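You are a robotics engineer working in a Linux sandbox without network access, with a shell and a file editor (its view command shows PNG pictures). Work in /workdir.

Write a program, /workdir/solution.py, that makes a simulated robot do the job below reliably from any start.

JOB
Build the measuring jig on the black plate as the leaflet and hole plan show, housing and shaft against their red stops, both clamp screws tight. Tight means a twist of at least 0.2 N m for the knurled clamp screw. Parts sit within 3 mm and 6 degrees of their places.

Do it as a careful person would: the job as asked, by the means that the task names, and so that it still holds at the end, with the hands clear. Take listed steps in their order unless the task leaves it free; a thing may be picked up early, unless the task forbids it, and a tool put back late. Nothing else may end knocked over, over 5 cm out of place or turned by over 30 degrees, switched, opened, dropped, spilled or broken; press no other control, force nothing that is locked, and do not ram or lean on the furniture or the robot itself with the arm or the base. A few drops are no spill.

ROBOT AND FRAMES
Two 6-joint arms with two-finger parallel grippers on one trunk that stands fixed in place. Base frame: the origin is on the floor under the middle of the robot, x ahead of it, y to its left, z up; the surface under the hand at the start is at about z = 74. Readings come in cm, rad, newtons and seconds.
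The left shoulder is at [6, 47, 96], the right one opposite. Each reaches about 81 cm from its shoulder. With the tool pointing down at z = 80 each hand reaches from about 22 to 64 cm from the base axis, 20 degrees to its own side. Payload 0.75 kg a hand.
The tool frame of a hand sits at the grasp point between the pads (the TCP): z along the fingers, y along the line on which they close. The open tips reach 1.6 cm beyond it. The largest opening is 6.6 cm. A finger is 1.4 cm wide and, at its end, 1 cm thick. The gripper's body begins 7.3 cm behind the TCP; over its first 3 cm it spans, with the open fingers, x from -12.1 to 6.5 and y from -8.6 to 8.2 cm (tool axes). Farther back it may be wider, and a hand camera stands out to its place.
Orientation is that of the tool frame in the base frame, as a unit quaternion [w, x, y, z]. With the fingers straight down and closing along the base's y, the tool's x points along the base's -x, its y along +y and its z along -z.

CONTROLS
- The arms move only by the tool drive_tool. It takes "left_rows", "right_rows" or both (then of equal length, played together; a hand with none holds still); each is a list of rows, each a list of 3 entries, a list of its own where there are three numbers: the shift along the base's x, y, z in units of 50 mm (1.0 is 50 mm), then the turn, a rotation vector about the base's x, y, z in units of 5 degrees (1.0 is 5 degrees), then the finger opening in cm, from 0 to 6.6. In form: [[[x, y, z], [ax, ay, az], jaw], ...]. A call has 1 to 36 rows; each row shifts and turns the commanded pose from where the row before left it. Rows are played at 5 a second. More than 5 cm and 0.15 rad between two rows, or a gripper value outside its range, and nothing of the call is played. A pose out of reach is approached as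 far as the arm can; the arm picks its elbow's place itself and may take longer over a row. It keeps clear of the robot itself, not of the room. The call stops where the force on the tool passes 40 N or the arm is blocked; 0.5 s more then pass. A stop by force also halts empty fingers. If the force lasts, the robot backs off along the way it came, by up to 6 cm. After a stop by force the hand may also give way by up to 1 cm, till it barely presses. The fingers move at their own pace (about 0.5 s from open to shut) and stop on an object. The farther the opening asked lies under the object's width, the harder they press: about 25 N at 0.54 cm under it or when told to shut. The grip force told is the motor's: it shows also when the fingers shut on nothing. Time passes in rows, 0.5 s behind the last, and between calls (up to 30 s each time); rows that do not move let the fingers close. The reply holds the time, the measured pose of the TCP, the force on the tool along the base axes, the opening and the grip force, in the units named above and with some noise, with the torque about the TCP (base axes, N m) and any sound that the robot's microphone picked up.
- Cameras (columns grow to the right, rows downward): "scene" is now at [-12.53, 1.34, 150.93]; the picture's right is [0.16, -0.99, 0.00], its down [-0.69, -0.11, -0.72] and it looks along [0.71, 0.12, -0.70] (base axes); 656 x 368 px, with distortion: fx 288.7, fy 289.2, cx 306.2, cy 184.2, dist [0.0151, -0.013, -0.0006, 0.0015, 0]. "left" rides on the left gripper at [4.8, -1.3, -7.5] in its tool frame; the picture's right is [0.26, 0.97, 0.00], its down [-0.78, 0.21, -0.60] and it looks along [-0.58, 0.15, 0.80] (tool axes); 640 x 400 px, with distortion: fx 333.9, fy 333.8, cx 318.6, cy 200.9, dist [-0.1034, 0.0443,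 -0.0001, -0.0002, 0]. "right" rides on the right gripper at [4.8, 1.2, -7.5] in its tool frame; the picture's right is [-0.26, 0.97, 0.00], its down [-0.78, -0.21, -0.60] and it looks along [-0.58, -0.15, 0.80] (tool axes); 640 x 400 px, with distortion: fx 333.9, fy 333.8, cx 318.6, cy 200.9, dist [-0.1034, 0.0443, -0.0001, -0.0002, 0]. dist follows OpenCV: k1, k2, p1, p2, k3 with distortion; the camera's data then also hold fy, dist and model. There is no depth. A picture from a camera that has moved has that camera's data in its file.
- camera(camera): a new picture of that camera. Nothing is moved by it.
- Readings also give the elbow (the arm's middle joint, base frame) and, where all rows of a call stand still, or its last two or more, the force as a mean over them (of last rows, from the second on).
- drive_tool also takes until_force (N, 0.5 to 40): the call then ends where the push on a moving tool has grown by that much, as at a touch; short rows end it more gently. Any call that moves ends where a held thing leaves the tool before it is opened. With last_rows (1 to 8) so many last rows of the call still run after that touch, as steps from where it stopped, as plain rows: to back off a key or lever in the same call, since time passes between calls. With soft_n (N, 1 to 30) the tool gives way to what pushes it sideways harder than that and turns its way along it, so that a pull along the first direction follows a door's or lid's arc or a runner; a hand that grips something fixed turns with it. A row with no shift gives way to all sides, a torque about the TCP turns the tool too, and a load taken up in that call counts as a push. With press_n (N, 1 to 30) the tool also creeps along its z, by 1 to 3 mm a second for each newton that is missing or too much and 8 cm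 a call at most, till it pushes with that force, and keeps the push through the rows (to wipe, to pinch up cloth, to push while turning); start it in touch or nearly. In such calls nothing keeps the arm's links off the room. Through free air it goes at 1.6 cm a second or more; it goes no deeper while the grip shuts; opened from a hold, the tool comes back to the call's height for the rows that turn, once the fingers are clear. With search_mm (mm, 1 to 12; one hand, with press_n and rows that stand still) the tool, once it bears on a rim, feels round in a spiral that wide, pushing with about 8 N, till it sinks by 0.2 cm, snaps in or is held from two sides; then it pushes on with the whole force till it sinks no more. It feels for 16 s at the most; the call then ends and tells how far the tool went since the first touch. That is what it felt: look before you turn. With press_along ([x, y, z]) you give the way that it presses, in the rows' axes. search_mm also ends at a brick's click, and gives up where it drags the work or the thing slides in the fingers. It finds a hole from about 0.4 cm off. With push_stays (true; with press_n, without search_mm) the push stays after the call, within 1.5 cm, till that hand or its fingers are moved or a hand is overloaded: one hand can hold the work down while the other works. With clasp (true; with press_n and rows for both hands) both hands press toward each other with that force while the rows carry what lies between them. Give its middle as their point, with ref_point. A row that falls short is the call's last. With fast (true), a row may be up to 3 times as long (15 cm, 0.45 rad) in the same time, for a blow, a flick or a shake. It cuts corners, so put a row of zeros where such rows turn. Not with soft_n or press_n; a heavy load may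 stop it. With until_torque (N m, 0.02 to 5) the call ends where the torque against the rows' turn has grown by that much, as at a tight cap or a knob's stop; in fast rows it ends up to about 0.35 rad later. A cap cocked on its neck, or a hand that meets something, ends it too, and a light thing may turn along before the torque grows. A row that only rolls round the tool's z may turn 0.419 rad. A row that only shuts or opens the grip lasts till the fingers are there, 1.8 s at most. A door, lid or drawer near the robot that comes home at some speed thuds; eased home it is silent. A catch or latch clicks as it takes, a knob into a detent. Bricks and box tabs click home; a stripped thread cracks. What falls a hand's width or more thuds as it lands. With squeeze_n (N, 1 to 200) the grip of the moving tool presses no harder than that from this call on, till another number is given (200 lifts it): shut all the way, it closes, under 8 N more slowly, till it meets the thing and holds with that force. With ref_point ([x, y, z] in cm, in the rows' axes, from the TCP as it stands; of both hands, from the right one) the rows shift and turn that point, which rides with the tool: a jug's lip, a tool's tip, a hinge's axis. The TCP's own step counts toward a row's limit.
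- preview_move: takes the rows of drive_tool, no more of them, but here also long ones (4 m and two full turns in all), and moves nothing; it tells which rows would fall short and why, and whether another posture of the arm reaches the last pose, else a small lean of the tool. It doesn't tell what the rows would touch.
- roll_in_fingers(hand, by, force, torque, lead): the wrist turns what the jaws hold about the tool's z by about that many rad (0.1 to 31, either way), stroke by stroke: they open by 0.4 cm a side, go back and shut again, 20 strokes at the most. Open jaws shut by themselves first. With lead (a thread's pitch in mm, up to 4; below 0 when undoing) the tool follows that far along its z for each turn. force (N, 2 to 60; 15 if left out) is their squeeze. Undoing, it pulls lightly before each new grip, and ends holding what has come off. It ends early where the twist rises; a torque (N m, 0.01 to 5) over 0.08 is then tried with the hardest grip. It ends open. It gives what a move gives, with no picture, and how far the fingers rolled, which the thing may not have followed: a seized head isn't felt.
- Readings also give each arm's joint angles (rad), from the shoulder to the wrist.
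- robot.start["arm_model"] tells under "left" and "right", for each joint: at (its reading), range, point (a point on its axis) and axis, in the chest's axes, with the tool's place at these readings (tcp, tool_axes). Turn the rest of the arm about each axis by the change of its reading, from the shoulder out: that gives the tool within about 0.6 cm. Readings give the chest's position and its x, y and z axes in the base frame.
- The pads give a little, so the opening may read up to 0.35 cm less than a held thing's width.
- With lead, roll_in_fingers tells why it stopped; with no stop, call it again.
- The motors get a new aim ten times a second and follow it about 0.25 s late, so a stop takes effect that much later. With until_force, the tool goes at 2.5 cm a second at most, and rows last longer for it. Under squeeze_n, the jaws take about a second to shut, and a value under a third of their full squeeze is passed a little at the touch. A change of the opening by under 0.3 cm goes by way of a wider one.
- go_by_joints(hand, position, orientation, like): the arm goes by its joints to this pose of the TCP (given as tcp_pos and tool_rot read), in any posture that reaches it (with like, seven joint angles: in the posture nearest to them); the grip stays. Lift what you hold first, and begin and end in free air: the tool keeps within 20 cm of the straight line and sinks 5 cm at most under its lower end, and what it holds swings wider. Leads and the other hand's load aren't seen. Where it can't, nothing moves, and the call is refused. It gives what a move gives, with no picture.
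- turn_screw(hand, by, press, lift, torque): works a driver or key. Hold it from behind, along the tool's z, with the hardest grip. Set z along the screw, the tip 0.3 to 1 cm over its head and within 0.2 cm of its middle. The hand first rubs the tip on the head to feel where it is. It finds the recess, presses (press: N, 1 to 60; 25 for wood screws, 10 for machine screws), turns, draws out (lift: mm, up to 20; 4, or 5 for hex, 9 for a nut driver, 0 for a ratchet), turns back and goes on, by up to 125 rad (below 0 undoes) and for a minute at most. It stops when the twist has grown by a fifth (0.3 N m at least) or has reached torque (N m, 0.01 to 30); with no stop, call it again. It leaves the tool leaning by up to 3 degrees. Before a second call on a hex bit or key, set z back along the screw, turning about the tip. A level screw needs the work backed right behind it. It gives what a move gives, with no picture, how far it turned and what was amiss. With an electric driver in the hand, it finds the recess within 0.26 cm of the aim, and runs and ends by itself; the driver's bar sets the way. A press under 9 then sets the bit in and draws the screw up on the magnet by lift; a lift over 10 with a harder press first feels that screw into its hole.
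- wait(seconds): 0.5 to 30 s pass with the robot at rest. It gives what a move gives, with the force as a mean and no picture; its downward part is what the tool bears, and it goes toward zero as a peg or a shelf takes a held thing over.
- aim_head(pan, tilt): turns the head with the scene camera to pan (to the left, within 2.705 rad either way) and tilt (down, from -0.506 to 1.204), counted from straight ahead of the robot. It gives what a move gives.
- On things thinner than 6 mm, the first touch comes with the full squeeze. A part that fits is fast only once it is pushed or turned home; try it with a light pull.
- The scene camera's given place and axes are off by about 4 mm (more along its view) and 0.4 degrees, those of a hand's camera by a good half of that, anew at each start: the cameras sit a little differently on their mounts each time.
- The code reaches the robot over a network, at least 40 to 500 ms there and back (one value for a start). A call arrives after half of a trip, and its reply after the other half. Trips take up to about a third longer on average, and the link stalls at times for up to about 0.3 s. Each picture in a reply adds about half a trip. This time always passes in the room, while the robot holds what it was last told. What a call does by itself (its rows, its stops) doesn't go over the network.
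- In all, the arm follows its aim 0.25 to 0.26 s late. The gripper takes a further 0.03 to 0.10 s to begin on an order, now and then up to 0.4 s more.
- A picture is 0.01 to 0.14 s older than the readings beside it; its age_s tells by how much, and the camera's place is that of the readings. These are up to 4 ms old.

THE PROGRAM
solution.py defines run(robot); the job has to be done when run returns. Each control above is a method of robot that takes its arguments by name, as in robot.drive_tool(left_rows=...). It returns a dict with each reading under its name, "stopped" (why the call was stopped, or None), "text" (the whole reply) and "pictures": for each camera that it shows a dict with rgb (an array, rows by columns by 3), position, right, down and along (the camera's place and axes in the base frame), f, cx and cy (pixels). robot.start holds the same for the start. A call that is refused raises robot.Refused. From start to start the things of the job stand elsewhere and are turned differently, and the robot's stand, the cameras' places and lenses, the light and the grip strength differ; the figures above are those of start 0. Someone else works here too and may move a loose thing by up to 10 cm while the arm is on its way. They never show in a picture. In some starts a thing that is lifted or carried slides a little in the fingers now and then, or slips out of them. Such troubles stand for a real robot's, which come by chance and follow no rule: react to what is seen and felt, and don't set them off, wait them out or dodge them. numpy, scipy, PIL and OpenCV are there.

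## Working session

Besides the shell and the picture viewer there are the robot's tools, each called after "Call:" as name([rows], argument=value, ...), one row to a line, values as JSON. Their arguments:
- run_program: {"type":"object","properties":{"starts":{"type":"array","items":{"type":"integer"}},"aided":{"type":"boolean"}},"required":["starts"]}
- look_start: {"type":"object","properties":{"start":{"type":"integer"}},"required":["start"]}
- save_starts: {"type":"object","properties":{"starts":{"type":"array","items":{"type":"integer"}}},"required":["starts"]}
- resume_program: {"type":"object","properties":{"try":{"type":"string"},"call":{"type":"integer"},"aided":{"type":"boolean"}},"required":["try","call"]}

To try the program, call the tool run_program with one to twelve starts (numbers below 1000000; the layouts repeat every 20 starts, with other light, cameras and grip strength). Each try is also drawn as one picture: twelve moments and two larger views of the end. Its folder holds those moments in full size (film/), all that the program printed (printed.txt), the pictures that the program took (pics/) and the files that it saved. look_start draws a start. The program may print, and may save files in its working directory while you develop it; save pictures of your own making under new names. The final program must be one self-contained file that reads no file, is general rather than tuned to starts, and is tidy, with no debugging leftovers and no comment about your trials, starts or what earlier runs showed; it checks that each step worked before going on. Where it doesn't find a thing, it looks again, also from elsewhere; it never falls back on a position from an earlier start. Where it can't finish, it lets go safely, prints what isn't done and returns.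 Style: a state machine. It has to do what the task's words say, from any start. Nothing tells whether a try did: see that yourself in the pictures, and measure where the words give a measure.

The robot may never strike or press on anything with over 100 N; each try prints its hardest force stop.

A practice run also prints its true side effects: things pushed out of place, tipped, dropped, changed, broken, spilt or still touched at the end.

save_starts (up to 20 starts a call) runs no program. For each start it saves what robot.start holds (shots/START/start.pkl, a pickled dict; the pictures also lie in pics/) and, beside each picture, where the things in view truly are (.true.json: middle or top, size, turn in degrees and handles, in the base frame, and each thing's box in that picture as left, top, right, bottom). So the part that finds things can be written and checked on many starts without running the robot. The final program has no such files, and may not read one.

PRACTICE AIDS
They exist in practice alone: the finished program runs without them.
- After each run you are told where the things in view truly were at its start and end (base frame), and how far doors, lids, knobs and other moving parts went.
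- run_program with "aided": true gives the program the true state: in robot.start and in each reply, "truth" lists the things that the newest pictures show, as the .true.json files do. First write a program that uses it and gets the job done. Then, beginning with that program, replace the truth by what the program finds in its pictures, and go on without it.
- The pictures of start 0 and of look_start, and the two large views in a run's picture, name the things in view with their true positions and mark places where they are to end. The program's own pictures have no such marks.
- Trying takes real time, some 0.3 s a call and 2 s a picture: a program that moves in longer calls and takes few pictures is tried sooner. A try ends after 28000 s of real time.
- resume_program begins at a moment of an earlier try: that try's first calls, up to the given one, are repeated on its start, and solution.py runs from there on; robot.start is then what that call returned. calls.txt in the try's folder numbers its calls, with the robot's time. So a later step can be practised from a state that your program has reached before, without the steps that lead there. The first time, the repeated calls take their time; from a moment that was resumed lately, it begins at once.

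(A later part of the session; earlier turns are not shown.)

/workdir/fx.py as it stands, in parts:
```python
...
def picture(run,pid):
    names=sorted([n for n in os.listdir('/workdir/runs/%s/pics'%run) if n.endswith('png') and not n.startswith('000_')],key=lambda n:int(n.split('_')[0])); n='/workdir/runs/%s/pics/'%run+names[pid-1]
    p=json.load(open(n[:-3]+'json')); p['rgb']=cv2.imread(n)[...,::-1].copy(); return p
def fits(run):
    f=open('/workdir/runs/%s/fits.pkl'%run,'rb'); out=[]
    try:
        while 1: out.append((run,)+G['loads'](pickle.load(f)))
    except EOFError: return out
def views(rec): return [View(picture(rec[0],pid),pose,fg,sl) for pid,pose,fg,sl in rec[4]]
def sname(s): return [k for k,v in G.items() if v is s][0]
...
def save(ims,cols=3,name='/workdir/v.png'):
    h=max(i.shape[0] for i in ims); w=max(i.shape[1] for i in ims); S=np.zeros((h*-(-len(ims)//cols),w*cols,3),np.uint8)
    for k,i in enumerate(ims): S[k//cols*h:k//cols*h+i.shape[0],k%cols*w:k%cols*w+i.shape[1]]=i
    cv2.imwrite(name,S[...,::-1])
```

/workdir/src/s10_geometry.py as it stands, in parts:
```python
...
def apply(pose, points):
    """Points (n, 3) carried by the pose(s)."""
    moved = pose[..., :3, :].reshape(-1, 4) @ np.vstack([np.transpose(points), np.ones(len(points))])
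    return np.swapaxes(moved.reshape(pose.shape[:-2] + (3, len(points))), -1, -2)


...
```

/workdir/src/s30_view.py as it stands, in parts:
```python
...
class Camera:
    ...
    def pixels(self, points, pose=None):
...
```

```bash
cd /workdir && L=runs/015_start0/log.txt; grep -v "^    edge" $L | sed -n '/fetch.*housing/,$p' | cut -c1-200 | grep -v "trim\|locate \[" | head -150
```

```text
[fetch] call 220 pic 43 sim 402 real 650 cpu 53 housing [ -5.12 -28.01  -0.61] > the rests right cost 3.5 lean 39d w3.5
   grip [ 0.98  0.    0.84 -0.    0.17 -0.  ] 3.55 3.5
    truth [ -5.2 -28.1  -0.6] yaw -153.0 tilt 0 est-true [ 0.07  0.75 -0.3 ]
[put] call 232 pic 46 sim 422 real 675 cpu 53 lean 39d
   in hand 0.91 0.91 26.3 [-0.21  0.34 -0.03  0.4  -0.55  0.1 ] 3.55
   in hand 0.90 0.90 26.3 [ 0.02  0.06 -0.02  0.05  0.01  0.03] 3.55
   laid -0.07 [-0.89  0.29 -0.72  1.47 -1.22  0.63]
   confirm 0.90 27.5 [-1.16  2.25 -0.09  0.17  0.31  1.05]
SETBACK the housing is not well seated at the rests
    truth [2.  3.2 3.4] yaw -89.0 tilt 0 est-true [ 0.11  0.12 -0.3 ]
[recover] call 253 pic 49 sim 448 real 726 cpu 54 
[choose] call 253 pic 49 sim 448 real 726 cpu 54 
[fetch] call 253 pic 49 sim 448 real 726 cpu 55 housing [2.01 3.21 3.37] > the rests left cost 0.2 lean 11d w3.5
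   grip [-0.12 -0.    0.09  0.    0.03  0.  ] 3.56 3.5
    truth [2.  3.2 3.4] yaw -89.0 tilt 0 est-true [-0.24  0.2  -0.28]
[put] call 268 pic 52 sim 478 real 763 cpu 56 lean 11d
   in hand 0.84 0.84 37.2 [-0.15 -0.17 -0.11  0.49  0.24  0.57] 3.56
   in hand 0.86 0.86 37.2 [-0.02 -0.02 -0.03 -0.01  0.06  0.01] 3.56
   laid -0.03 [-0.1  -3.28 -0.33 -0.02 -0.29 -0.06]
   confirm 0.90 46.8 [-0.    0.03 -0.06  0.17  0.43 -0.27]
    truth [2.1 3.  3.4] yaw -90.0 tilt 0 est-true [ 0.04  0.04 -0.03]
[choose] call 283 pic 55 sim 497 real 793 cpu 56 
[fetch] call 283 pic 55 sim 497 real 795 cpu 59 strap [-12.86 -40.62  -1.49] > B6 right cost 3.5 lean 34d w1.8
   grip [-0.14  0.   -0.28 -0.   -0.02 -0.  ] 1.69 1.8
    truth [-13.  -40.6  -1.5] yaw -77.0 tilt 0 est-true [ 1.81 -0.47 -1.07]
[put] call 295 pic 58 sim 522 real 826 cpu 60 lean 34d
   in hand 0.94 0.94 18.1 [-0.12  0.73 -0.05  0.19 -0.36  0.54] 1.69
      along -0.12 at -0.13 -0.05 h 0.13
      along -0.12 at -0.01 0.04 h -0.10
      along -0.12 at -0.04 0.11 h -0.10
      along -0.03 at 0.14 0.01 h -0.44
      along -0.03 at 0.04 -0.07 h -0.72
   pressed -0.09 [ 0.52  0.78 -0.94  0.09  0.01 -0.12]
   confirm 0.97 28.6 [-0.24  0.46 -0.08 -0.06  0.21 -0.07]
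    truth [ 3.  -2.9  3.7] yaw -90.0 tilt 0 est-true [-0.22 -0.53 -0.08]
[choose] call 311 pic 60 sim 548 real 870 cpu 60 
[fetch] call 311 pic 60 sim 548 real 871 cpu 61 clamp screw [ 17.63 -31.77  -1.13] > B6 right cost 2.8 lean 48c w2.6
   grip [ 0.62 -0.   -0.36 -0.   -0.27  0.  ] 2.49 2.6
    
[put] call 327 pic 63 sim 573 real 904 cpu 62 lean 34d
   in hand 0.84 0.84 8.5 [-0.13  0.67 -0.3   0.1   0.38  0.05] 2.49
      along -0.12 at 0.16 0.01 h -0.06
      along -0.12 at -0.01 0.26 h -0.26
      along -0.12 at 0.05 0.21 h -0.26
      along -0.03 at 0.12 0.22 h -0.27
      along 0.06 at 0.19 0.18 h -0.26
      along 0.15 at 0.40 0.30 h -0.26
   missed -0.26203850765350367
   in hand 0.80 0.80 8.5 [ 0.01 -0.11  0.05  0.03  0.1   0.02] 2.49
      along -0.22 at -0.26 0.09 h -0.05
      along -0.22 at -0.03 0.02 h -0.15
      along -0.22 at -0.06 0.09 h -0.19
      along -0.13 at 0.05 0.03 h -0.19
      along -0.04 at 0.15 0.10 h -0.19
      along 0.05 at 0.19 0.08 h -0.20
      along 0.14 at 0.41 0.09 h -0.18
   missed -0.18472151429520434
   in hand 0.76 0.76 8.5 [ 0.07 -0.02  0.18  0.03  0.04  0.02] 2.48
      along -0.12 at -0.17 -0.03 h -0.06
      along -0.12 at 0.03 0.29 h -0.05
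      along -0.03 at 0.18 0.12 h -0.04
      along 0.06 at 0.23 0.12 h -0.05
      along 0.15 at 0.38 0.15 h -0.06
   missed -0.06382331445215073
   in hand 0.75 0.75 8.5 [ 0.04 -0.02  0.17  0.03  0.05  0.01] 2.48
      along -0.35 at -0.22 0.01 h -0.05
      along -0.35 at -0.21 0.05 h -0.06
      along -0.26 at 0.01 0.00 h -0.04
      along -0.17 at -0.05 0.07 h -0.06
      along -0.08 at 0.18 0.09 h -0.02
      along 0.01 at 0.21 0.07 h -0.04
      along 0.10 at 0.34 0.10 h -0.01
   missed -0.011450715085463692
   in hand 0.72 0.83 8.5 [-1.18 -0.1   2.12  0.08  0.01  0.06] 2.48
      along -0.22 at -0.33 -0.00 h -0.07
      along -0.22 at -0.11 0.15 h -0.24
      along -0.22 at -0.10 0.07 h -0.25
      along -0.13 at 0.07 0.09 h -0.28
      along -0.04 at 0.13 0.08 h -0.29
      along 0.05 at 0.31 0.11 h -0.28
   missed -0.28484394476125807
   in hand 0.73 0.73 8.5 [ 0.01 -0.06  0.13 -0.   -0.03 -0.01] 2.46
      along -0.45 at -0.26 0.06 h 0.25
      along -0.45 at -0.30 0.05 h -0.07
      along -0.45 at -0.26 0.11 h -0.11
      along -0.36 at -0.15 0.08 h -0.11
      along -0.27 at -0.14 0.13 h -0.14
      along -0.18 at -0.28 0.20 h -1.10
   pressed 0.65 [ 2.76  0.82  6.5  -0.2  -0.03 -0.15]
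   in hand 0.56 0.79 9.1 [-1.95 -0.59  4.3   0.08 -0.24  0.03] 2.46
SETBACK the clamp screw does not go in at B6
    
[recover] call 399 pic 70 sim 680 real 1161 cpu 65 
   no rings 0
   in hand 0.81 0.81 9.0 [-0.06 -0.32  0.06  0.03  0.12  0.01] 2.46
   laid -0.45 [ 0.24  1.32 -4.52  0.31 -0.61 -0.22]
   no rings 0
[choose] call 413 pic 72 sim 705 real 1207 cpu 66 
[fetch] call 413 pic 72 sim 705 real 1208 cpu 67 clamp screw [  2.01 -54.39  -1.4 ] > B6 right cost 2.5 lean 45c w2.6
   grip [ 1.29 -0.   -2.05  0.    0.67 -0.  ] 2.5 2.6
    
[put] call 428 pic 75 sim 724 real 1239 cpu 68 lean 34d
   in hand 0.80 0.80 8.5 [-0.28  0.78 -0.38  0.05  0.2   0.04] 2.49
      along -0.12 at 0.02 0.03 h -0.02
      along -0.12 at -0.20 -0.08 h -0.16
      along -0.12 at 0.05 -0.04 h -0.46
   pressed 0.70 [ 1.27  1.84  7.04 -0.53  0.33 -0.36]
   in hand 0.79 0.79 8.5 [ 0.01 -0.   -0.05  0.01  0.05  0.01] 2.49
      along -0.22 at -0.02 0.12 h 0.35
      along -0.22 at -0.13 0.03 h 0.29
      along -0.13 at -0.15 0.00 h 0.11
      along -0.13 at 0.27 0.07 h 0.17
      along -0.04 at -0.02 -0.05 h 0.04
      along -0.04 at 0.25 0.04 h -0.13
      along -0.04 at -0.08 -0.13 h -0.36
      along -0.04 at 0.09 0.13 h -0.60
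   pressed 0.69 [ 0.83  3.03  6.92  0.13  0.73 -0.66]
   in hand 0.79 0.79 8.5 [-0.03  0.07 -0.02  0.01  0.07  0.01] 2.49
      along -0.12 at -0.08 0.04 h -0.03
      along -0.12 at 0.12 -0.12 h 0.03
      along -0.03 at -0.15 0.03 h -0.15
      along -0.03 at 0.08 -0.06 h -0.28
      along -0.03 at 0.08 -0.04 h -0.40
      along -0.03 at -0.14 -0.09 h -0.61
   pressed 0.72 [ 0.4   1.98  7.18 -0.57  0.33  0.07]
   in hand 0.83 0.83 8.5 [-0.03 -0.07 -0.02  0.02  0.07  0.01] 2.49
      along -0.35 at -0.13 -0.00 h 0.51
      along -0.35 at -0.43 -0.03 h 0.20
      along -0.35 at -0.23 0.09 h -0.14
      along -0.35 at -0.40 -0.01 h -0.42
      along -0.35 at -0.17 0.03 h -0.77
   pressed 0.69 [ 0.67  2.24  6.88 -0.28  0.35 -0.32]
   in hand 0.85 0.85 8.5 [-0.05 -0.09  0.02  0.03  0.14  0.03] 2.49
      along -0.22 at -0.05 -0.01 h 0.10
      along -0.22 at -0.32 0.07 h -0.35
      along -0.22 at -0.15 0.06 h -0.92
   pressed 0.68 [ 0.42  2.89  6.79 -0.49  0.17 -0.07]
   in hand 0.84 0.84 8.2 [0.06 0.06 0.03 0.03 0.06 0.02] 2.49
      along -0.45 at -0.67 0.08 h -1.03
   pressed -0.30 [ 1.47  2.67 -2.96 -0.25  0.38 -0.01]
   confirm 0.69 10.4 [-0.08 -0.05 -0.7   0.28 -0.3   0.  ]
    
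[choose] call 550 pic 82 sim 888 real 1530 cpu 71 
END 550 82 888.2 1529.6300847530365 70.517553329
```

```bash
cd /workdir && cat fx.py && cat src/s35_fit.py && sed -n 1,175p src/s15_shapes.py
```

```text
# replay recorded fits: from fx import *; F=fits('014_start20'); show(F[k])
from fake import *
import dv,os,cv2
G=dv.__dict__; _f=G['fit']; _v=View.__init__; exec(open('/workdir/src/xh.py').read(),G); G['fit']=_f; View.__init__=_v; G['LOG']=print
def picture(run,pid):
    names=sorted([n for n in os.listdir('/workdir/runs/%s/pics'%run) if n.endswith('png') and not n.startswith('000_')],key=lambda n:int(n.split('_')[0])); n='/workdir/runs/%s/pics/'%run+names[pid-1]
    p=json.load(open(n[:-3]+'json')); p['rgb']=cv2.imread(n)[...,::-1].copy(); return p
def fits(run):
    f=open('/workdir/runs/%s/fits.pkl'%run,'rb'); out=[]
    try:
        while 1: out.append((run,)+G['loads'](pickle.load(f)))
    except EOFError: return out
def views(rec): return [View(picture(rec[0],pid),pose,fg,sl) for pid,pose,fg,sl in rec[4]]
def sname(s): return [k for k,v in G.items() if v is s][0]
def show(rec,pose=None,size=200,scale=2,k=-1): return overlay(views(rec)[k],[(rec[2],rec[7][0] if pose is None else pose)],size,scale,bodies=rec[5][1] if len(rec[5])>1 else ())
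def state(run,n): return G['loads'](open('/workdir/runs/%s/st/%d.pkl'%(run,n),'rb').read(),Fake(pickle.load(open('/workdir/runs/%s/st/start'%run,'rb'))))[0]
def save(ims,cols=3,name='/workdir/v.png'):
    h=max(i.shape[0] for i in ims); w=max(i.shape[1] for i in ims); S=np.zeros((h*-(-len(ims)//cols),w*cols,3),np.uint8)
    for k,i in enumerate(ims): S[k//cols*h:k//cols*h+i.shape[0],k%cols*w:k%cols*w+i.shape[1]]=i
    cv2.imwrite(name,S[...,::-1])


# ---------------------------------------------------------------------------------------------
# Fitting shapes to the edges in pictures
# ---------------------------------------------------------------------------------------------

def ramp(values, low, high):
    return np.clip((values - low) / (high - low), 0, 1)


def hidden(bodies, eye, points, grow=0.05):
    """Which points have one of the (shape, pose) bodies between them and the eye."""
    covered = np.zeros(len(points), bool)
    for shape, pose in bodies:
        local = apply(inverse(pose), np.vstack([eye, points]))
        sight = local[1:] - local[0]
        nearest = np.clip(sight @ (shape.centre - local[0]) / (sight * sight).sum(1), 0, 1)
        near = length(local[0] + nearest[:, None] * sight - shape.centre) < shape.radius + grow
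        if near.any():
            covered[near] |= shape.entry(local[0], sight[near], grow) < 1 - (3 * grow + 0.1) / length(sight[near])
    return covered


class View(Camera):
    """A picture; `fingers` are the bodies of the hand that took it, and `slack` is how far (cm) the
    picture may be out of line with others."""

    def __init__(self, picture, pose, fingers=(), slack=0.04):
        super().__init__(picture, pose)
        self.rgb, self.fingers, self.slack = picture['rgb'], list(fingers), slack
        self.grey = cv2.cvtColor(self.rgb, cv2.COLOR_RGB2GRAY).astype(np.float32)
        self.smooth = cv2.GaussianBlur(self.rgb.astype(np.float32), (0, 0), 0.7)

    def shows(self, points, bodies=(), margin=3):
        seen = self.inside(self.pixels(points), margin)
        seen[seen] = ~(hidden(self.fingers, place(self.pose), points[seen], 0.1)
                       | hidden(bodies, place(self.pose), points[seen]))
        return seen

    def contrast(self, profiles):
        """Strength of the steps along colour profiles; a change of hue counts more than one of shade."""
        mean = profiles.mean(-2, keepdims=True) + 12
        steps = (profiles[..., 2:, :] - profiles[..., :-2, :]) / length(mean)[..., None]
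        shade = (steps * unit(mean)).sum(-1)
        return np.sqrt(shade ** 2 + 6 * np.maximum((steps * steps).sum(-1) - shade ** 2, 0))


class HandView(View):
    """A picture from a hand's camera. It follows later changes of the arm's calibration."""

    def __init__(self, arm):
        self.picture = arm.robot.camera(camera=arm.side)['pictures'][arm.side]
        arm.joints = backward(inverse(arm.shoulder) @ camera_pose(self.picture) @ inverse(arm.mount))
        self.arm, self.joints, self.opening = arm, arm.joints, arm.opening
        super().__init__(self.picture, np.eye(4))
        self.update()

    def update(self):
        self.tool = self.arm.tool(self.joints)
        self.pose, self.fingers = self.tool @ self.arm.lens(), finger_bodies(self.tool, self.opening)


class Edges:
    """The edge points of a posed shape that one view shows."""

    def __init__(self, view, shape, pose, bodies):
        index, across, outline = shape.edges(apply(inverse(pose), place(view.pose)[None])[0])
        seen = view.shows(apply(pose, shape.points[index]), bodies)
        index, self.view, self.outline = index[seen], view, outline[seen]
        self.points, self.across = shape.points[index], across[seen]
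        sight = unit(apply(pose, self.points) - place(view.pose))
        self.lengths = shape.lengths[index] * length(np.cross(shape.tangents[index] @ pose[:3, :3].T, sight))
        self.weights = self.lengths * np.where(self.outline, 1.0, 0.5)
        self.offset = np.zeros(3)

    def search(self, pose, reach):
        """For each point: where it is, the way across, how far that way (cm) the likeliest edge
        lies, that edge's strength from 0 to 1, and the size of a pixel."""
        points, across = apply(pose, self.points) + self.offset, self.across @ pose[:3, :3].T
        pixels = self.view.pixels(points)
        way = (self.view.pixels(points + 0.01 * across) - pixels) / 0.01
        pixel = 1 / np.maximum(length(way), 1e-3)
        way *= pixel[:, None]
        spread = max(reach / np.median(pixel), 1.3)
        steps = np.arange(-int(2 * spread) - 2, int(2 * spread) + 3)
        line = pixels[:, None] + steps[:, None] * way[:, None]
        sideways = way[:, None, ::-1] * [1.5, -1.5]
        profiles = sample(self.view.smooth, np.array([line - sideways, line, line + sideways]))
        strength = self.view.contrast(profiles.mean(0))
        middle = strength[:, 1:-1]
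        peaks = (middle >= strength[:, :-2]) & (middle > strength[:, 2:])
        merit = peaks * middle / (middle + 0.15) * np.exp(-0.5 * (steps[2:-2] / spread) ** 2)
        best, rows = merit.argmax(1), np.arange(len(points))
        found = steps[best + 2] + peak_offset(*(strength[rows, best + k] for k in range(3)))
        return points, across, found * pixel, ramp(middle[rows, best], 0.03, 0.14) * peaks[rows, best], pixel


def fit(shape, pose, views, spread, bodies=(), reaches=(0.3, 0.2, 0.12, 0.07, 0.05), prior=None, pivot=None):
    """Move the pose onto the edges in the views, within `spread` (3 cm, 3 rad; outer axes) of the
    prior at the shape's pivot. Returns the pose, the share of its edges that are there, and their length."""
    middle = shift(*(shape.centre if pivot is None else pivot))
    prior = (pose if prior is None else prior) @ middle
    offsets = np.zeros((len(views), 3))
    for stage, reach in enumerate(reaches):
        if stage % 2 == 0:
            sets = [Edges(view, shape, pose, bodies) for view in views]
        rates, misses, weights, sizes = [], [], [], []
        for k, edges in enumerate(sets):
            if len(edges.points):
                edges.offset = offsets[k]
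                points, across, found, strength, pixel = edges.search(pose, reach)
                rate = np.zeros((len(points), 6 + offsets.size))
                rate[:, :6] = np.c_[across, np.cross(points - place(pose @ middle), across)]
                rate[:, 6 + 3 * k:9 + 3 * k] = across
                rates.append(rate), misses.append(found), sizes.append(np.hypot(0.02, 0.45 * pixel))
                weights.append(np.c_[edges.weights, strength])
        if not rates:
            return pose, 0.0, 0.0
        rates, misses, (weights, strength), sizes = np.vstack(rates), np.hstack(misses), np.vstack(weights).T, np.hstack(sizes)
        stiffness = 1 / np.r_[spread, np.repeat([view.slack for view in views], 3)] ** 2
        pull = np.r_[gap(pose @ middle, prior), -offsets.ravel()]
        step = np.zeros(len(pull))
        for scale in (1.0, 0.6, 0.4, 0.4):
            outlying = ((misses - rates @ step) / np.maximum(scale * reach, 1.3 * sizes)) ** 2
            trust = weights * strength / sizes ** 2 / (1 + outlying) ** 2
            step = np.linalg.solve(rates.T * trust @ rates + np.diag(stiffness), rates.T @ (trust * misses) + stiffness * pull)
        pose = nudged(pose @ middle, step[:6]) @ inverse(middle)
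        offsets += step[6:].reshape(-1, 3)
    support = strength * np.exp(-0.5 * ((misses - rates @ step) / (2 * sizes)) ** 2)
    return pose, (weights @ support) / weights.sum(), weights.sum()


# ---------------------------------------------------------------------------------------------
# Shapes, each a union of convex pieces
# ---------------------------------------------------------------------------------------------

def circle(radius, z=0.0, x=0.0, y=0.0, count=24):
    angles = (np.arange(count) + 0.5) * 2 * np.pi / count
    return np.c_[x + radius * np.cos(angles), y + radius * np.sin(angles), np.full(count, z)]


def lathe(*profile):
    """Corners of a turned piece, given as (radius, z) pairs."""
    return np.vstack([circle(radius, z) for radius, z in profile])


def rod(radius, bottom, top, chamfer=0.0):
    return lathe((radius - chamfer, bottom), (radius, bottom + chamfer), (radius, top - chamfer), (radius - chamfer, top))


def sphere(radius, z):
    heights = np.linspace(-1, 1, 202)[1:-1]
    angles, widths = np.arange(200) * np.pi * (3 - 5 ** 0.5), np.sqrt(1 - heights ** 2)
    return np.c_[widths * np.cos(angles), widths * np.sin(angles), heights] * radius * 1.012 + [0, 0, z]


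def prism(outline, axis, low, high):
    return np.vstack([np.insert(np.array(outline, float), axis, end, axis=1) for end in (low, high)])


class Shape:
    """`marks` are (radius, z, x, y, facing) of the rims of holes, which show but are no obstacle."""

    def __init__(self, pieces, marks=(), spacing=0.25):
        self.corners = np.vstack(pieces)
        self.centre = (self.corners.min(0) + self.corners.max(0)) / 2
        self.radius = length(self.corners - self.centre).max()
        hulls = [ConvexHull(piece) for piece in pieces]
        self.planes = [np.unique(hull.equations.round(6), axis=0) for hull in hulls]
        rows = []
        for hull, own in zip(hulls, self.planes):
            found = np.vstack([self.along_edge(*hull.points[np.delete(hull.simplices[face], k)],
                                               *hull.equations[[face, other], :3], spacing)
                               for (face, k), other in np.ndenumerate(hull.neighbors)
                               if face < other and hull.equations[face, :3] @ hull.equations[other, :3] < 0.9999])
            for planes in self.planes:
                if planes is not own:
                    found = found[(found[:, :3] @ planes[:, :3].T + planes[:, 3]).max(1) > 0.01]
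            rows.append(found)
        self.skin = np.vstack([self.corners] + [found[:, :3] for found in rows])
        self.skin = self.skin[np.unique((self.skin / spacing).round(), axis=0, return_index=True)[1]]
        for radius, z, x, y, facing in marks:
            rim = circle(radius, z, x, y, 16)
            rows += [self.along_edge(a, b, [0, 0, facing], [0, 0, facing], spacing) for a, b in zip(rim, np.roll(rim, 1, 0))]
        rows = np.vstack(rows)
        self.points, self.tangents, self.first, self.second = np.split(rows[:, :12], 4, axis=1)
        self.lengths = rows[:, 12]
        bend = (self.first * self.second).sum(1)
        self.sharp = (bend < 0.82) | (bend > 0.99999)

    @staticmethod
    def along_edge(start, end, first, second, spacing):
        count = int(length(end - start) / spacing) + 1
        points = start + (np.arange(count)[:, None] + 0.5) / count * (end - start)
        return np.c_[points, np.tile(np.r_[unit(end - start), first, second, length(end - start) / count], (count, 1))]

    def distance(self, points):
        """Distance to the shape, negative inside; a little short off its corners."""
        return np.min([(planes[:, :3] @ points.T + planes[:, 3:]).max(0) for planes in self.planes], axis=0)

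    def entry(self, eye, rays, grow=0.0):
        """How far along each ray the shape, grown by a margin, begins; infinite for a miss."""
        nearest = np.full(len(rays), np.inf)
        for planes in self.planes:
            outside = planes[:, :3] @ eye + planes[:, 3] - grow + 1e-9
            rates = (planes[:, :3] / -outside[:, None]) @ rays.T
            enters = rates[outside > 0].min(0, initial=1e6)
            hit = enters > rates[outside < 0].max(0, initial=1e-9)
            nearest[hit] = np.minimum(nearest[hit], 1 / enters[hit])
        return nearest

    def edges(self, eye):
        """Indices of the edge points that show from here, the directions across them, and which of
        them lie on the outline, where that direction points outward."""
        sight = self.points - eye
        first, second = (sight * self.first).sum(1) < 0, (sight * self.second).sum(1) < 0
        index = np.nonzero((first != second) | (first & self.sharp))[0]
        index = index[self.entry(eye, sight[index], -0.015) > 1 - 0.03 / length(sight[index])]
        across = unit(np.cross(self.tangents[index], sight[index]))
        across *= np.where((across * (self.first + self.second)[index]).sum(1) < 0, -1, 1)[:, None]
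        return index, across, np.isinf(self.entry(eye, sight[index] + 0.06 * across))


def box(half_x, half_y, bottom, top):
    return grid([-half_x, half_x], [-half_y, half_y], [bottom, top])


# Parts that go into a hole have their origin where the spigot begins, and z up.
SPIGOT = lathe((0.32, -1.2), (0.39, -1.05), (0.39, 0))
REST = Shape([SPIGOT, rod(0.9, 0, 2.0, 0.07)])
STOP = Shape([SPIGOT, lathe((0.59, 0), (0.59, 4.25), (0.42, 4.42))])
HEEL = Shape([SPIGOT, rod(0.79, 0, 3.19), lathe((0.3, 3.19), (0.3, 3.68), (0.2, 3.8))])
BALL = Shape([SPIGOT, lathe((0.9, 0), (0.9, 1.4), (0.29, 1.8)), rod(0.29, 1.8, 3.6), sphere(1.0, 4.42)])
VEE = Shape([SPIGOT] + [prism([(0, 0), (side * 1.4, 0), (side * 1.4, 3.0), (side * 1.13, 3.0), (0, 1.87)], Y, -0.7, 0.7)
                        for side in (-1, 1)])
HOUSING = Shape([grid([-4.1, 6.7], [-4.2, 2.4], [0, 1.2]), rod(1.75, 1.2, 2.8)], [(1.07, 2.8, 0, 0, 1)], 0.4)
SHAFT = Shape([rod(0.8, -5.03, 5.03), rod(1.2, -1.3, 1.3)], spacing=0.35)
STRAP = Shape([prism([(x, side * y) for x, y in ((-3.8, 0.6), (-2.65, 0.9), (3.8, 0.9)) for side in (-1, 1)], Z, 0, 1)],
              [(radius, z, x, 0, 2 * z - 1) for radius, x in ((0.45, 0), (0.35, 3)) for z in (0, 1)], 0.3)
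SCREW = Shape([rod(0.34, -4.95, 0), rod(0.8, 0, 0.9), rod(1.3, 0.9, 2.1)])

# What stays where it is. The plate's origin is on its top, that of the others on the table.
TABLE = -2.0
PLATE = Shape([box(8.25, 14.3, TABLE, 0), box(8.25, 16.4, TABLE, TABLE + 0.35)], spacing=1.0)
PIN_RACK = Shape([box(10.65, 7.6, 0, 2.1), box(10.65, 9.0, 0, 0.4)], spacing=0.8)
SCREW_RACK = Shape([box(1.5, 5.05, 0, 3.75), box(1.5, 6.6, 0, 0.4)], spacing=0.5)
CRADLE = Shape([box(6.2, 2.2, 0, 0.25)] + [box(0.45, 0.3, 0.25, 1.55) + at for at in grid([-3.8, 3.8], [-1.15, 1.15], [0])],
               spacing=0.5)
SHEET = Shape([prism([(0, 0), (14.85, 25.9), (15.5, 25.9), (19, 0)], Y, -21, 21)], spacing=3.0)

# The robot's own deck (base frame); the foot of an arm and a parked arm (frame of its shoulder).
DECK = Shape([grid([-45, 18.5], [-68, 68], [76, 83.3])], spacing=10.0)
TURRET = Shape([rod(9.5, -13, 4)], spacing=5.0)
PARKED_ARM = Shape([grid([-10, 37], [-10, 10], [-4, 36])], spacing=10.0)

# The finger on the tool's +y side with the gripper shut, and the rest of the hand.
FINGER_PIECES = [np.vstack([grid([-0.25, 0.75], [0.03, 0.28], [1.8]), grid([-2.6, 2.35], [0.6, 3.0], [-5.3]),
                            grid([-2.9, 2.65], [1.2], [-5.3])]),
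                 np.vstack([grid([-2.3, 2.2], [0.8, 2.7], [-4.2]), grid([-2.9, 2.85], [0.6, 3.0], [-5.3]),
                            grid([-2.4, 2.4], [0.6, 4.0], [-7.3])])]
FINGERS = {side: Shape([piece * [1, side, 1] for piece in FINGER_PIECES], spacing=0.5) for side in (-1, 1)}


def finger_bodies(tool, opening):
    return [(shape, tool @ shift(y=side * opening / 2)) for side, shape in FINGERS.items()]


def hull_points(corners, spacing):
    """Points all over the faces of a convex piece, about `spacing` apart."""
    hull, points = ConvexHull(corners), []
    for a, b, c in hull.points[hull.simplices]:
        shares = grid(*[np.linspace(0, 1, int(2 * max(length(b - a), length(c - a)) / spacing) + 2)] * 2)
        points.append(a + shares[shares.sum(1) < 1.001] @ [b - a, c - a])
    points = np.vstack([hull.points[hull.vertices]] + points)
    first = np.unique((points / spacing).round(), axis=0, return_index=True)[1]
    return points[np.union1d(first, np.arange(len(hull.vertices)))]


FINGER_POINTS = np.vstack([hull_points(FINGER_PIECES[0], 0.7), hull_points(FINGER_PIECES[1], 1.5)])
PALM_POINTS = np.vstack([hull_points(grid(*sides), spacing) for *sides, spacing in (
    ([-2.7, 2.2], [-8.6, 8.6], [-10, -7.3], 1.6), ([2.2, 6.5], [-2.9, 2.9], [-10.3, -7.3], 1.5),
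    ([-12.1, -6.5], [-2.4, 2.4], [-14.3, -9.7], 2.0), ([-6.5, 2.5], [-3.5, 3.5], [-23, -10], 3.5))])


def hand_points(opening):
    """Points on the hand in the tool frame, and the room (cm) that each needs around it."""
    finger = FINGER_POINTS + [0, opening / 2, 0]
    points = np.vstack([finger, finger * [1, -1, 1], PALM_POINTS])
    return points, np.interp(points[:, Z], [-10, -5, 1.8], [0.9, 0.35, 0.1])


def clearance(poses, points, needs, bodies, floor=TABLE, enough=1.0):
    """For each pose: how much more room than they need its points have, up to `enough`."""
    world, needs = apply(poses, points), np.broadcast_to(needs, len(points))
    room = np.minimum(world[..., Z] - floor - needs, enough)
    for shape, pose in bodies:
        corners = apply(pose, shape.corners)
        low, high = corners.min(0) - enough - 1, corners.max(0) + enough + 1
        i, j = np.nonzero((world[..., Z] < high[Z]) & (world[..., Y] > low[Y]) & (world[..., Y] < high[Y]))
        near = (world[i, j, X] > low[X]) & (world[i, j, X] < high[X])
        i, j = i[near], j[near]
        room[i, j] = np.minimum(room[i, j], shape.distance(apply(inverse(pose), world[i, j])) - needs[j])
    return room.min(-1)
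```

```bash
cd /workdir && export OPENBLAS_NUM_THREADS=1 && cat > q.py <<'E'
from fx import *
import sys
run='015_start0'
F=fits(run)
ims=[]
for r in F:
    if sname(r[2])=='SCREW' and 327<r[1]<399 and len(r[4])==1:
        pid=r[4][0][0]
        if ims and ims[-1][0]==pid: continue
        v=views(r)[0]; c=v.pixels(apply(r[7][0],np.array([[0,0,-4.5]])))[0].astype(int)
        im=v.rgb[max(c[1]-70,0):c[1]+70,max(c[0]-90,0):c[0]+90]
        ims.append((pid,cv2.resize(im,None,fx=2.5,fy=2.5,interpolation=cv2.INTER_CUBIC)))
save([i for _,i in ims],3); print([p for p,_ in ims])
E
timeout 300 python3 q.py
```

```text
[64, 65, 66, 67, 68, 69]
```

View /workdir/v.png

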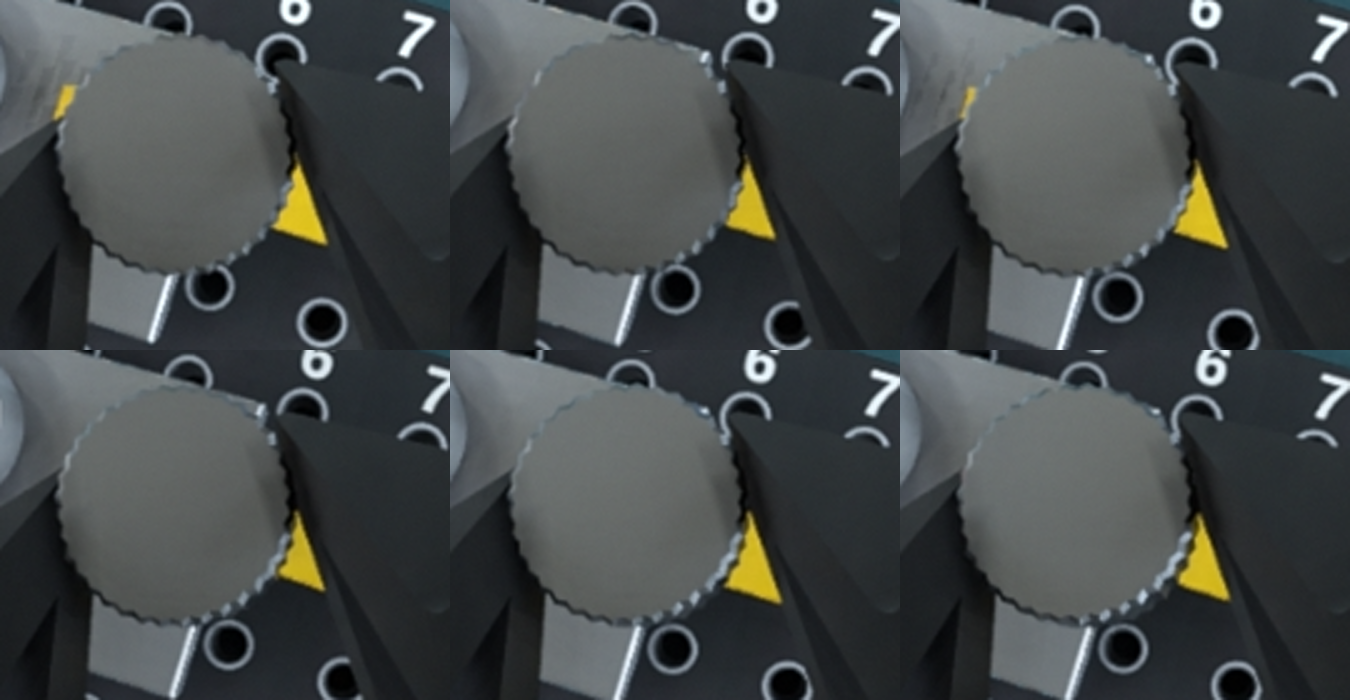

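```bash
cd /workdir && export OPENBLAS_NUM_THREADS=1 && cat > q.py <<'E'
from fx import *
ims=[picture('015_start0',k)['rgb'] for k in (60,69,70,76)]
save(ims,2)
E
timeout 300 python3 q.py; grep -v "^    edge" runs/015_start16/log.txt | sed -n '/fetch.*strap/,$p' | cut -c1-160 | grep -v "trim\|locate \[" | head -90; ls runs/015_start0 runs/015_start0/film | head -40
```

```text
[fetch] call 276 pic 58 sim 503 real 803 cpu 67 strap [ -0.36 -23.57  -1.55] > B6 right cost 1.3 lean 1d w1.8
   grip [ 1.01 -0.   -1.37 -0.    0.11 -0.  ] 1.67 1.8
    truth [ -0.3 -23.6  -1.5] yaw -131.0 tilt 0 est-true [-0.65  0.68 -1.62]
[put] call 289 pic 61 sim 521 real 826 cpu 67 lean 0c
   in hand 0.95 0.95 17.0 [-0.12 -0.    0.   -0.03 -0.52  0.23] 1.67
      along -0.12 at -0.14 0.01 h 0.46
      along -0.12 at 0.01 0.00 h 0.44
      along -0.12 at 0.02 0.00 h 0.43
      along -0.12 at -0.04 0.00 h 0.21
      along -0.12 at -0.08 -0.06 h -0.12
      along -0.12 at 0.03 -0.06 h -0.35
      along -0.12 at -0.23 0.07 h -0.60
   pressed -0.16 [ 0.74  1.03 -1.57  0.05 -0.1  -0.1 ]
   confirm 0.95 27.0 [-0.4   0.16 -0.12 -0.17 -0.37  0.34]
    truth [ 3.  -3.   3.7] yaw -90.0 tilt 0 est-true [-0.44  0.18 -0.12]
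[choose] call 311 pic 63 sim 550 real 879 cpu 68 
[fetch] call 311 pic 63 sim 550 real 881 cpu 69 clamp screw [  7.94 -32.13  -1.07] > B6 right cost 3.5 lean 41c w2.6
   grip [-0.04 -0.   -0.24 -0.    0.   -0.  ] 2.5 2.6
    
[put] call 327 pic 66 sim 573 real 913 cpu 70 lean 39d
   in hand 0.84 0.84 9.7 [-0.08 -0.17 -0.13 -0.02 -0.35 -0.03] 2.49
      along -0.12 at -0.21 0.03 h -0.13
      along -0.12 at 0.05 0.17 h -0.25
      along -0.12 at -0.03 0.12 h -0.26
      along -0.03 at -0.08 0.09 h -1.08
   pressed -0.34 [ 1.5  -0.65 -3.4  -0.77  0.13 -0.88]
   confirm 0.76 10.5 [-0.01  0.01 -2.33 -0.01 -0.06 -0.  ]
SETBACK the clamp screw is not well seated at B6
    
[recover] call 348 pic 68 sim 604 real 978 cpu 71 
[choose] call 348 pic 68 sim 604 real 978 cpu 71 
[fetch] call 348 pic 68 sim 604 real 980 cpu 73 clamp screw [ 3.04 -2.99  3.18] > B6 left cost 0.2 lean 11d w2.6
   grip [-2.3  -0.   -1.29 -0.   -0.38 -0.  ] 2.47 2.6
    
[put] call 368 pic 71 sim 638 real 1030 cpu 74 lean 11d
   in hand 0.86 0.86 10.7 [-0.26  0.21  0.06 -0.1   0.59 -0.02] 2.47
      along -0.12 at 0.01 -0.08 h -0.37
      along -0.12 at -0.08 0.08 h -0.83
   pressed -0.28 [ 1.16 -0.54 -2.81  1.46  0.98  0.1 ]
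   confirm 0.84 10.5 [ 1.2  -0.08 -4.37  0.29  3.21  0.  ]
SETBACK the clamp screw is not well seated at B6
    
[recover] call 389 pic 73 sim 664 real 1085 cpu 75 
[choose] call 389 pic 73 sim 664 real 1085 cpu 75 
[fetch] call 389 pic 73 sim 664 real 1087 cpu 77 clamp screw [ 3.17 -2.98  3.22] > B6 left cost 0.2 lean 8d w2.6
   grip [-2.3  -0.   -0.33  0.   -0.87  0.  ] 2.47 2.6
    
[put] call 408 pic 76 sim 687 real 1126 cpu 78 lean 11d
   in hand 0.85 0.85 10.7 [-0.79  0.28 -0.37  0.28  1.05  0.05] 2.47
      along -0.12 at 0.20 -0.06 h 0.46
      along -0.12 at -0.18 -0.05 h 0.14
      along -0.12 at 0.01 0.08 h -0.19
      along -0.12 at -0.27 0.05 h -0.66
   pressed -0.30 [ 1.76 -1.72 -2.99  1.    0.68  0.15]
   confirm 0.49 10.2 [ 1.16 -0.48 -7.72  1.36  3.04 -0.  ]
SETBACK the clamp screw is not well seated at B6
    
[recover] call 433 pic 78 sim 717 real 1197 cpu 79 
[choose] call 433 pic 78 sim 717 real 1197 cpu 79 
[fetch] call 433 pic 78 sim 717 real 1198 cpu 80 clamp screw [ 3.28 -3.15  3.19] > B6 left cost 0.2 lean 8d w2.6
   grip [-1.24 -0.   -0.46 -0.   -0.55 -0.  ] 2.45 2.6
    
[put] call 448 pic 81 sim 736 real 1242 cpu 81 lean 11d
   in hand 0.85 0.85 10.4 [-0.32  0.16 -0.   -0.07  0.36 -0.01] 2.45
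      along -0.12 at 0.04 -0.11 h 0.05
      along -0.12 at -0.28 -0.11 h -0.23
      along -0.12 at 0.28 0.01 h -0.26
      along -0.03 at -0.01 -0.07 h -0.41
      along -0.03 at 0.11 -0.10 h -0.75
   pressed -0.21 [ 0.98 -1.22 -2.08  1.54  1.04  0.12]
   confirm 0.29 10.4 [ 1.06  0.07 -9.34 -0.2   2.86  0.  ]
SETBACK the clamp screw is not well seated at B6
    
[recover] call 475 pic 83 sim 769 real 1323 cpu 82 
[choose] call 475 pic 83 sim 769 real 1323 cpu 82 
[fetch] call 475 pic 83 sim 769 real 1325 cpu 84 clamp screw [ 3.56 -3.01  3.38] > B6 left cost 0.2 lean 11d w2.6
   grip [-2.27 -0.   -0.9   0.   -0.6   0.  ] 2.45 2.6
    
[put] call 492 pic 86 sim 790 real 1362 cpu 84 lean 11d
   in hand 0.84 0.84 10.4 [-0.05  0.09  0.05  0.28  0.45  0.06] 2.45
      along -0.12 at -0.21 0.04 h -0.18
      along -0.12 at 0.26 -0.05 h -0.21
      along -0.03 at 0.12 -0.05 h -0.18
      along 0.06 at 0.37 0.02 h -0.22
   missed -0.22003092729839313
   in hand 0.79 0.79 10.3 [ 0.01 -0.1   0.18  0.02 -0.08  0.01] 2.45
      along -0.22 at -0.13 -0.03 h 0.01
      along -0.22 at -0.14 -0.04 h -0.11
      along -0.22 at -0.10 -0.04 h -0.11
      along -0.13 at 0.18 0.00 h -0.09
runs/015_start0:
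calls.txt
film
film.png
fits.pkl
log.txt
pics
printed.txt
solution.py
st

runs/015_start0/film:
00_0s.png
01_34s.png
02_57s.png
03_93s.png
04_145s.png
05_215s.png
06_302s.png
07_376s.png
08_516s.png
09_708s.png
10_785s.png
11_889s.png
```

View /workdir/v.png

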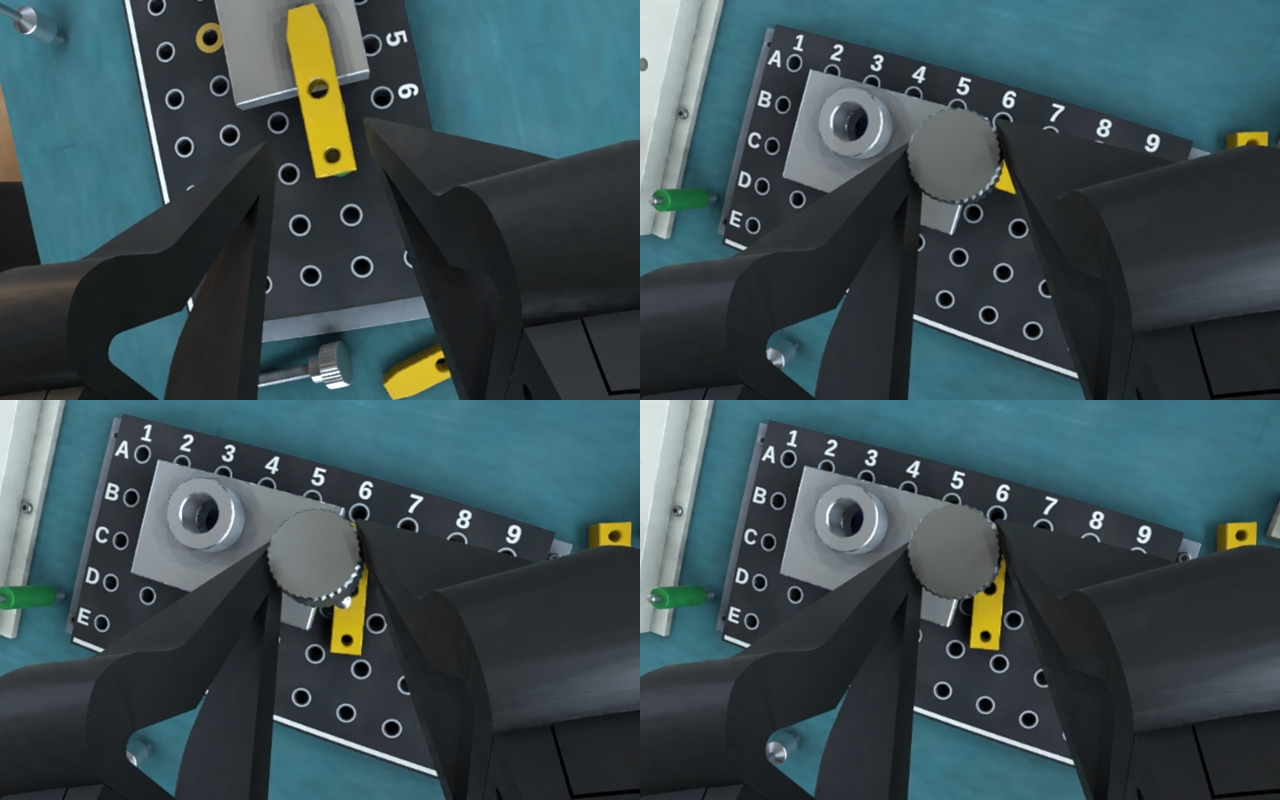

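```bash
cd /workdir && grep -vE "^\s+(edge|along)" runs/015_start8/log.txt | grep -B6 -A32 "no proper hold" | cut -c1-200; grep -E "^search|SETBACK|^\[(survey|search|recover)" runs/015_start16/log.txt | head -12 | cut -c1-200
```

```text
TRIAL A9 1 9 16 bend 1.07 lean 31
   trim 14 [ 0.99  0.73  0.67 -0.   -0.07 -0.05]
   in hand 0.86 0.86 11.1 [-0.11 -0.17  0.25  0.05 -0.06 -0.01] 1.65
   pressed -0.12 [ 0.88  0.18 -1.17 -0.44  0.14 -0.13]
TRIAL B5 1 8 14 bend 0.72 lean 30
   !! 384 stopped in row 8 (right hand): the held thing left the tool; the commanded pose is now the measured one {'stopped in row 8 (right hand)': 'the held thing left the tool; the commanded pose is
SETBACK the fingers have no proper hold of the rest post
[recover] call 388 pic 44 sim 764 real 1159 cpu 50 
[choose] call 388 pic 44 sim 764 real 1159 cpu 50 
[search] call 388 pic 44 sim 764 real 1159 cpu 50 
search 0 2 [] []
[choose] call 395 pic 46 sim 778 real 1182 cpu 51 
[fetch] call 395 pic 46 sim 778 real 1184 cpu 53 rest post [-14.86  38.76  -0.41] > B8 left cost 2.1 lean 33d w1.8
   locate ['0.07', '0.11', '0.10'] [ 8.32 -6.51 -0.05 -0.67  0.52  0.  ] [-14.03  38.11  -0.82]
   locate ['0.01', '0.00', '0.04', '0.00', '0.11', '0.05'] [ 8.32 -6.51 -0.05 -0.67  0.52  0.  ] [-14.03  38.11  -0.82]
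SETBACK the rest post is not where it was
    truth [-15.9  33.   -1.1] yaw -10.0 tilt 90 est-true [10.38 57.59  6.86]
[recover] call 400 pic 47 sim 793 real 1202 cpu 53 
[choose] call 400 pic 47 sim 793 real 1202 cpu 53 
[search] call 400 pic 47 sim 793 real 1202 cpu 53 
search 0 2 [] []
[choose] call 407 pic 49 sim 808 real 1221 cpu 54 
[fetch] call 407 pic 49 sim 808 real 1222 cpu 56 rest post [16.72 23.04 -0.37] > B8 left cost 2.3 lean 33c w1.8
   locate ['0.83', '0.86', '0.85'] [-0.02 -0.25 -0.25 -0.6   0.38  0.  ] [16.73 23.02 -0.79]
   locate ['0.85', '0.88', '0.87'] [ 0.2  -0.26 -0.33  0.01  0.    0.  ] [16.75 22.99 -0.83]
   locate ['0.87', '0.89', '0.89'] [-0.07 -0.11 -0.03  0.01 -0.01 -0.  ] [16.74 22.98 -0.83]
   grip [-0.83  0.    0.06 -0.    0.23  0.  ] 1.63 1.8
    truth [16.7 23.  -0.4] yaw 132.0 tilt 0 est-true [ 0.39 -0.19 -0.29]
[_put] call 422 pic 52 sim 836 real 1259 cpu 56 
   trim 15 [-0.06 -0.01 -0.38  0.01 -0.03 -0.02]
   in hand 0.81 0.81 9.9 [ 0.9   0.62  0.8  -0.11  0.03  0.07] 1.66
   missed 2.0080527581756424
   trim 15 [-0.05 -0.13  0.29  0.01 -0.02 -0.  ]
   in hand 0.83 0.83 10.0 [-0.45  0.25 -0.18 -0.09 -0.02  0.06] 1.66
   missed 1.8070328041579289
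   trim 14 [-0.06  0.23  0.05  0.   -0.01  0.01]
   in hand 0.26 0.88 9.5 [-1.84 -0.06 -1.78 -0.29  3.02  0.23] 1.64
   missed 1.9856479113812704
   trim 13 [-0.11 -0.09 -0.12 -0.01  0.02  0.03]
[survey] call 39 pic 11 sim 71 real 141 cpu 14 
search 0 20 ['reference ball', 'vee block'] [[-13.0, 43.0], [16.0, 15.0], [-9.0, 34.0], [7.0, -0.0]]
search 1 23 ['vee block'] [[7.0, -9.0]]
search 2 26 ['vee block'] []
SETBACK not found: vee block
[recover] call 96 pic 30 sim 211 real 350 cpu 46 
SETBACK the clamp screw is not well seated at B6
[recover] call 348 pic 68 sim 604 real 978 cpu 71 
SETBACK the clamp screw is not well seated at B6
[recover] call 389 pic 73 sim 664 real 1085 cpu 75 
SETBACK the clamp screw is not well seated at B6
[recover] call 433 pic 78 sim 717 real 1197 cpu 79 
```

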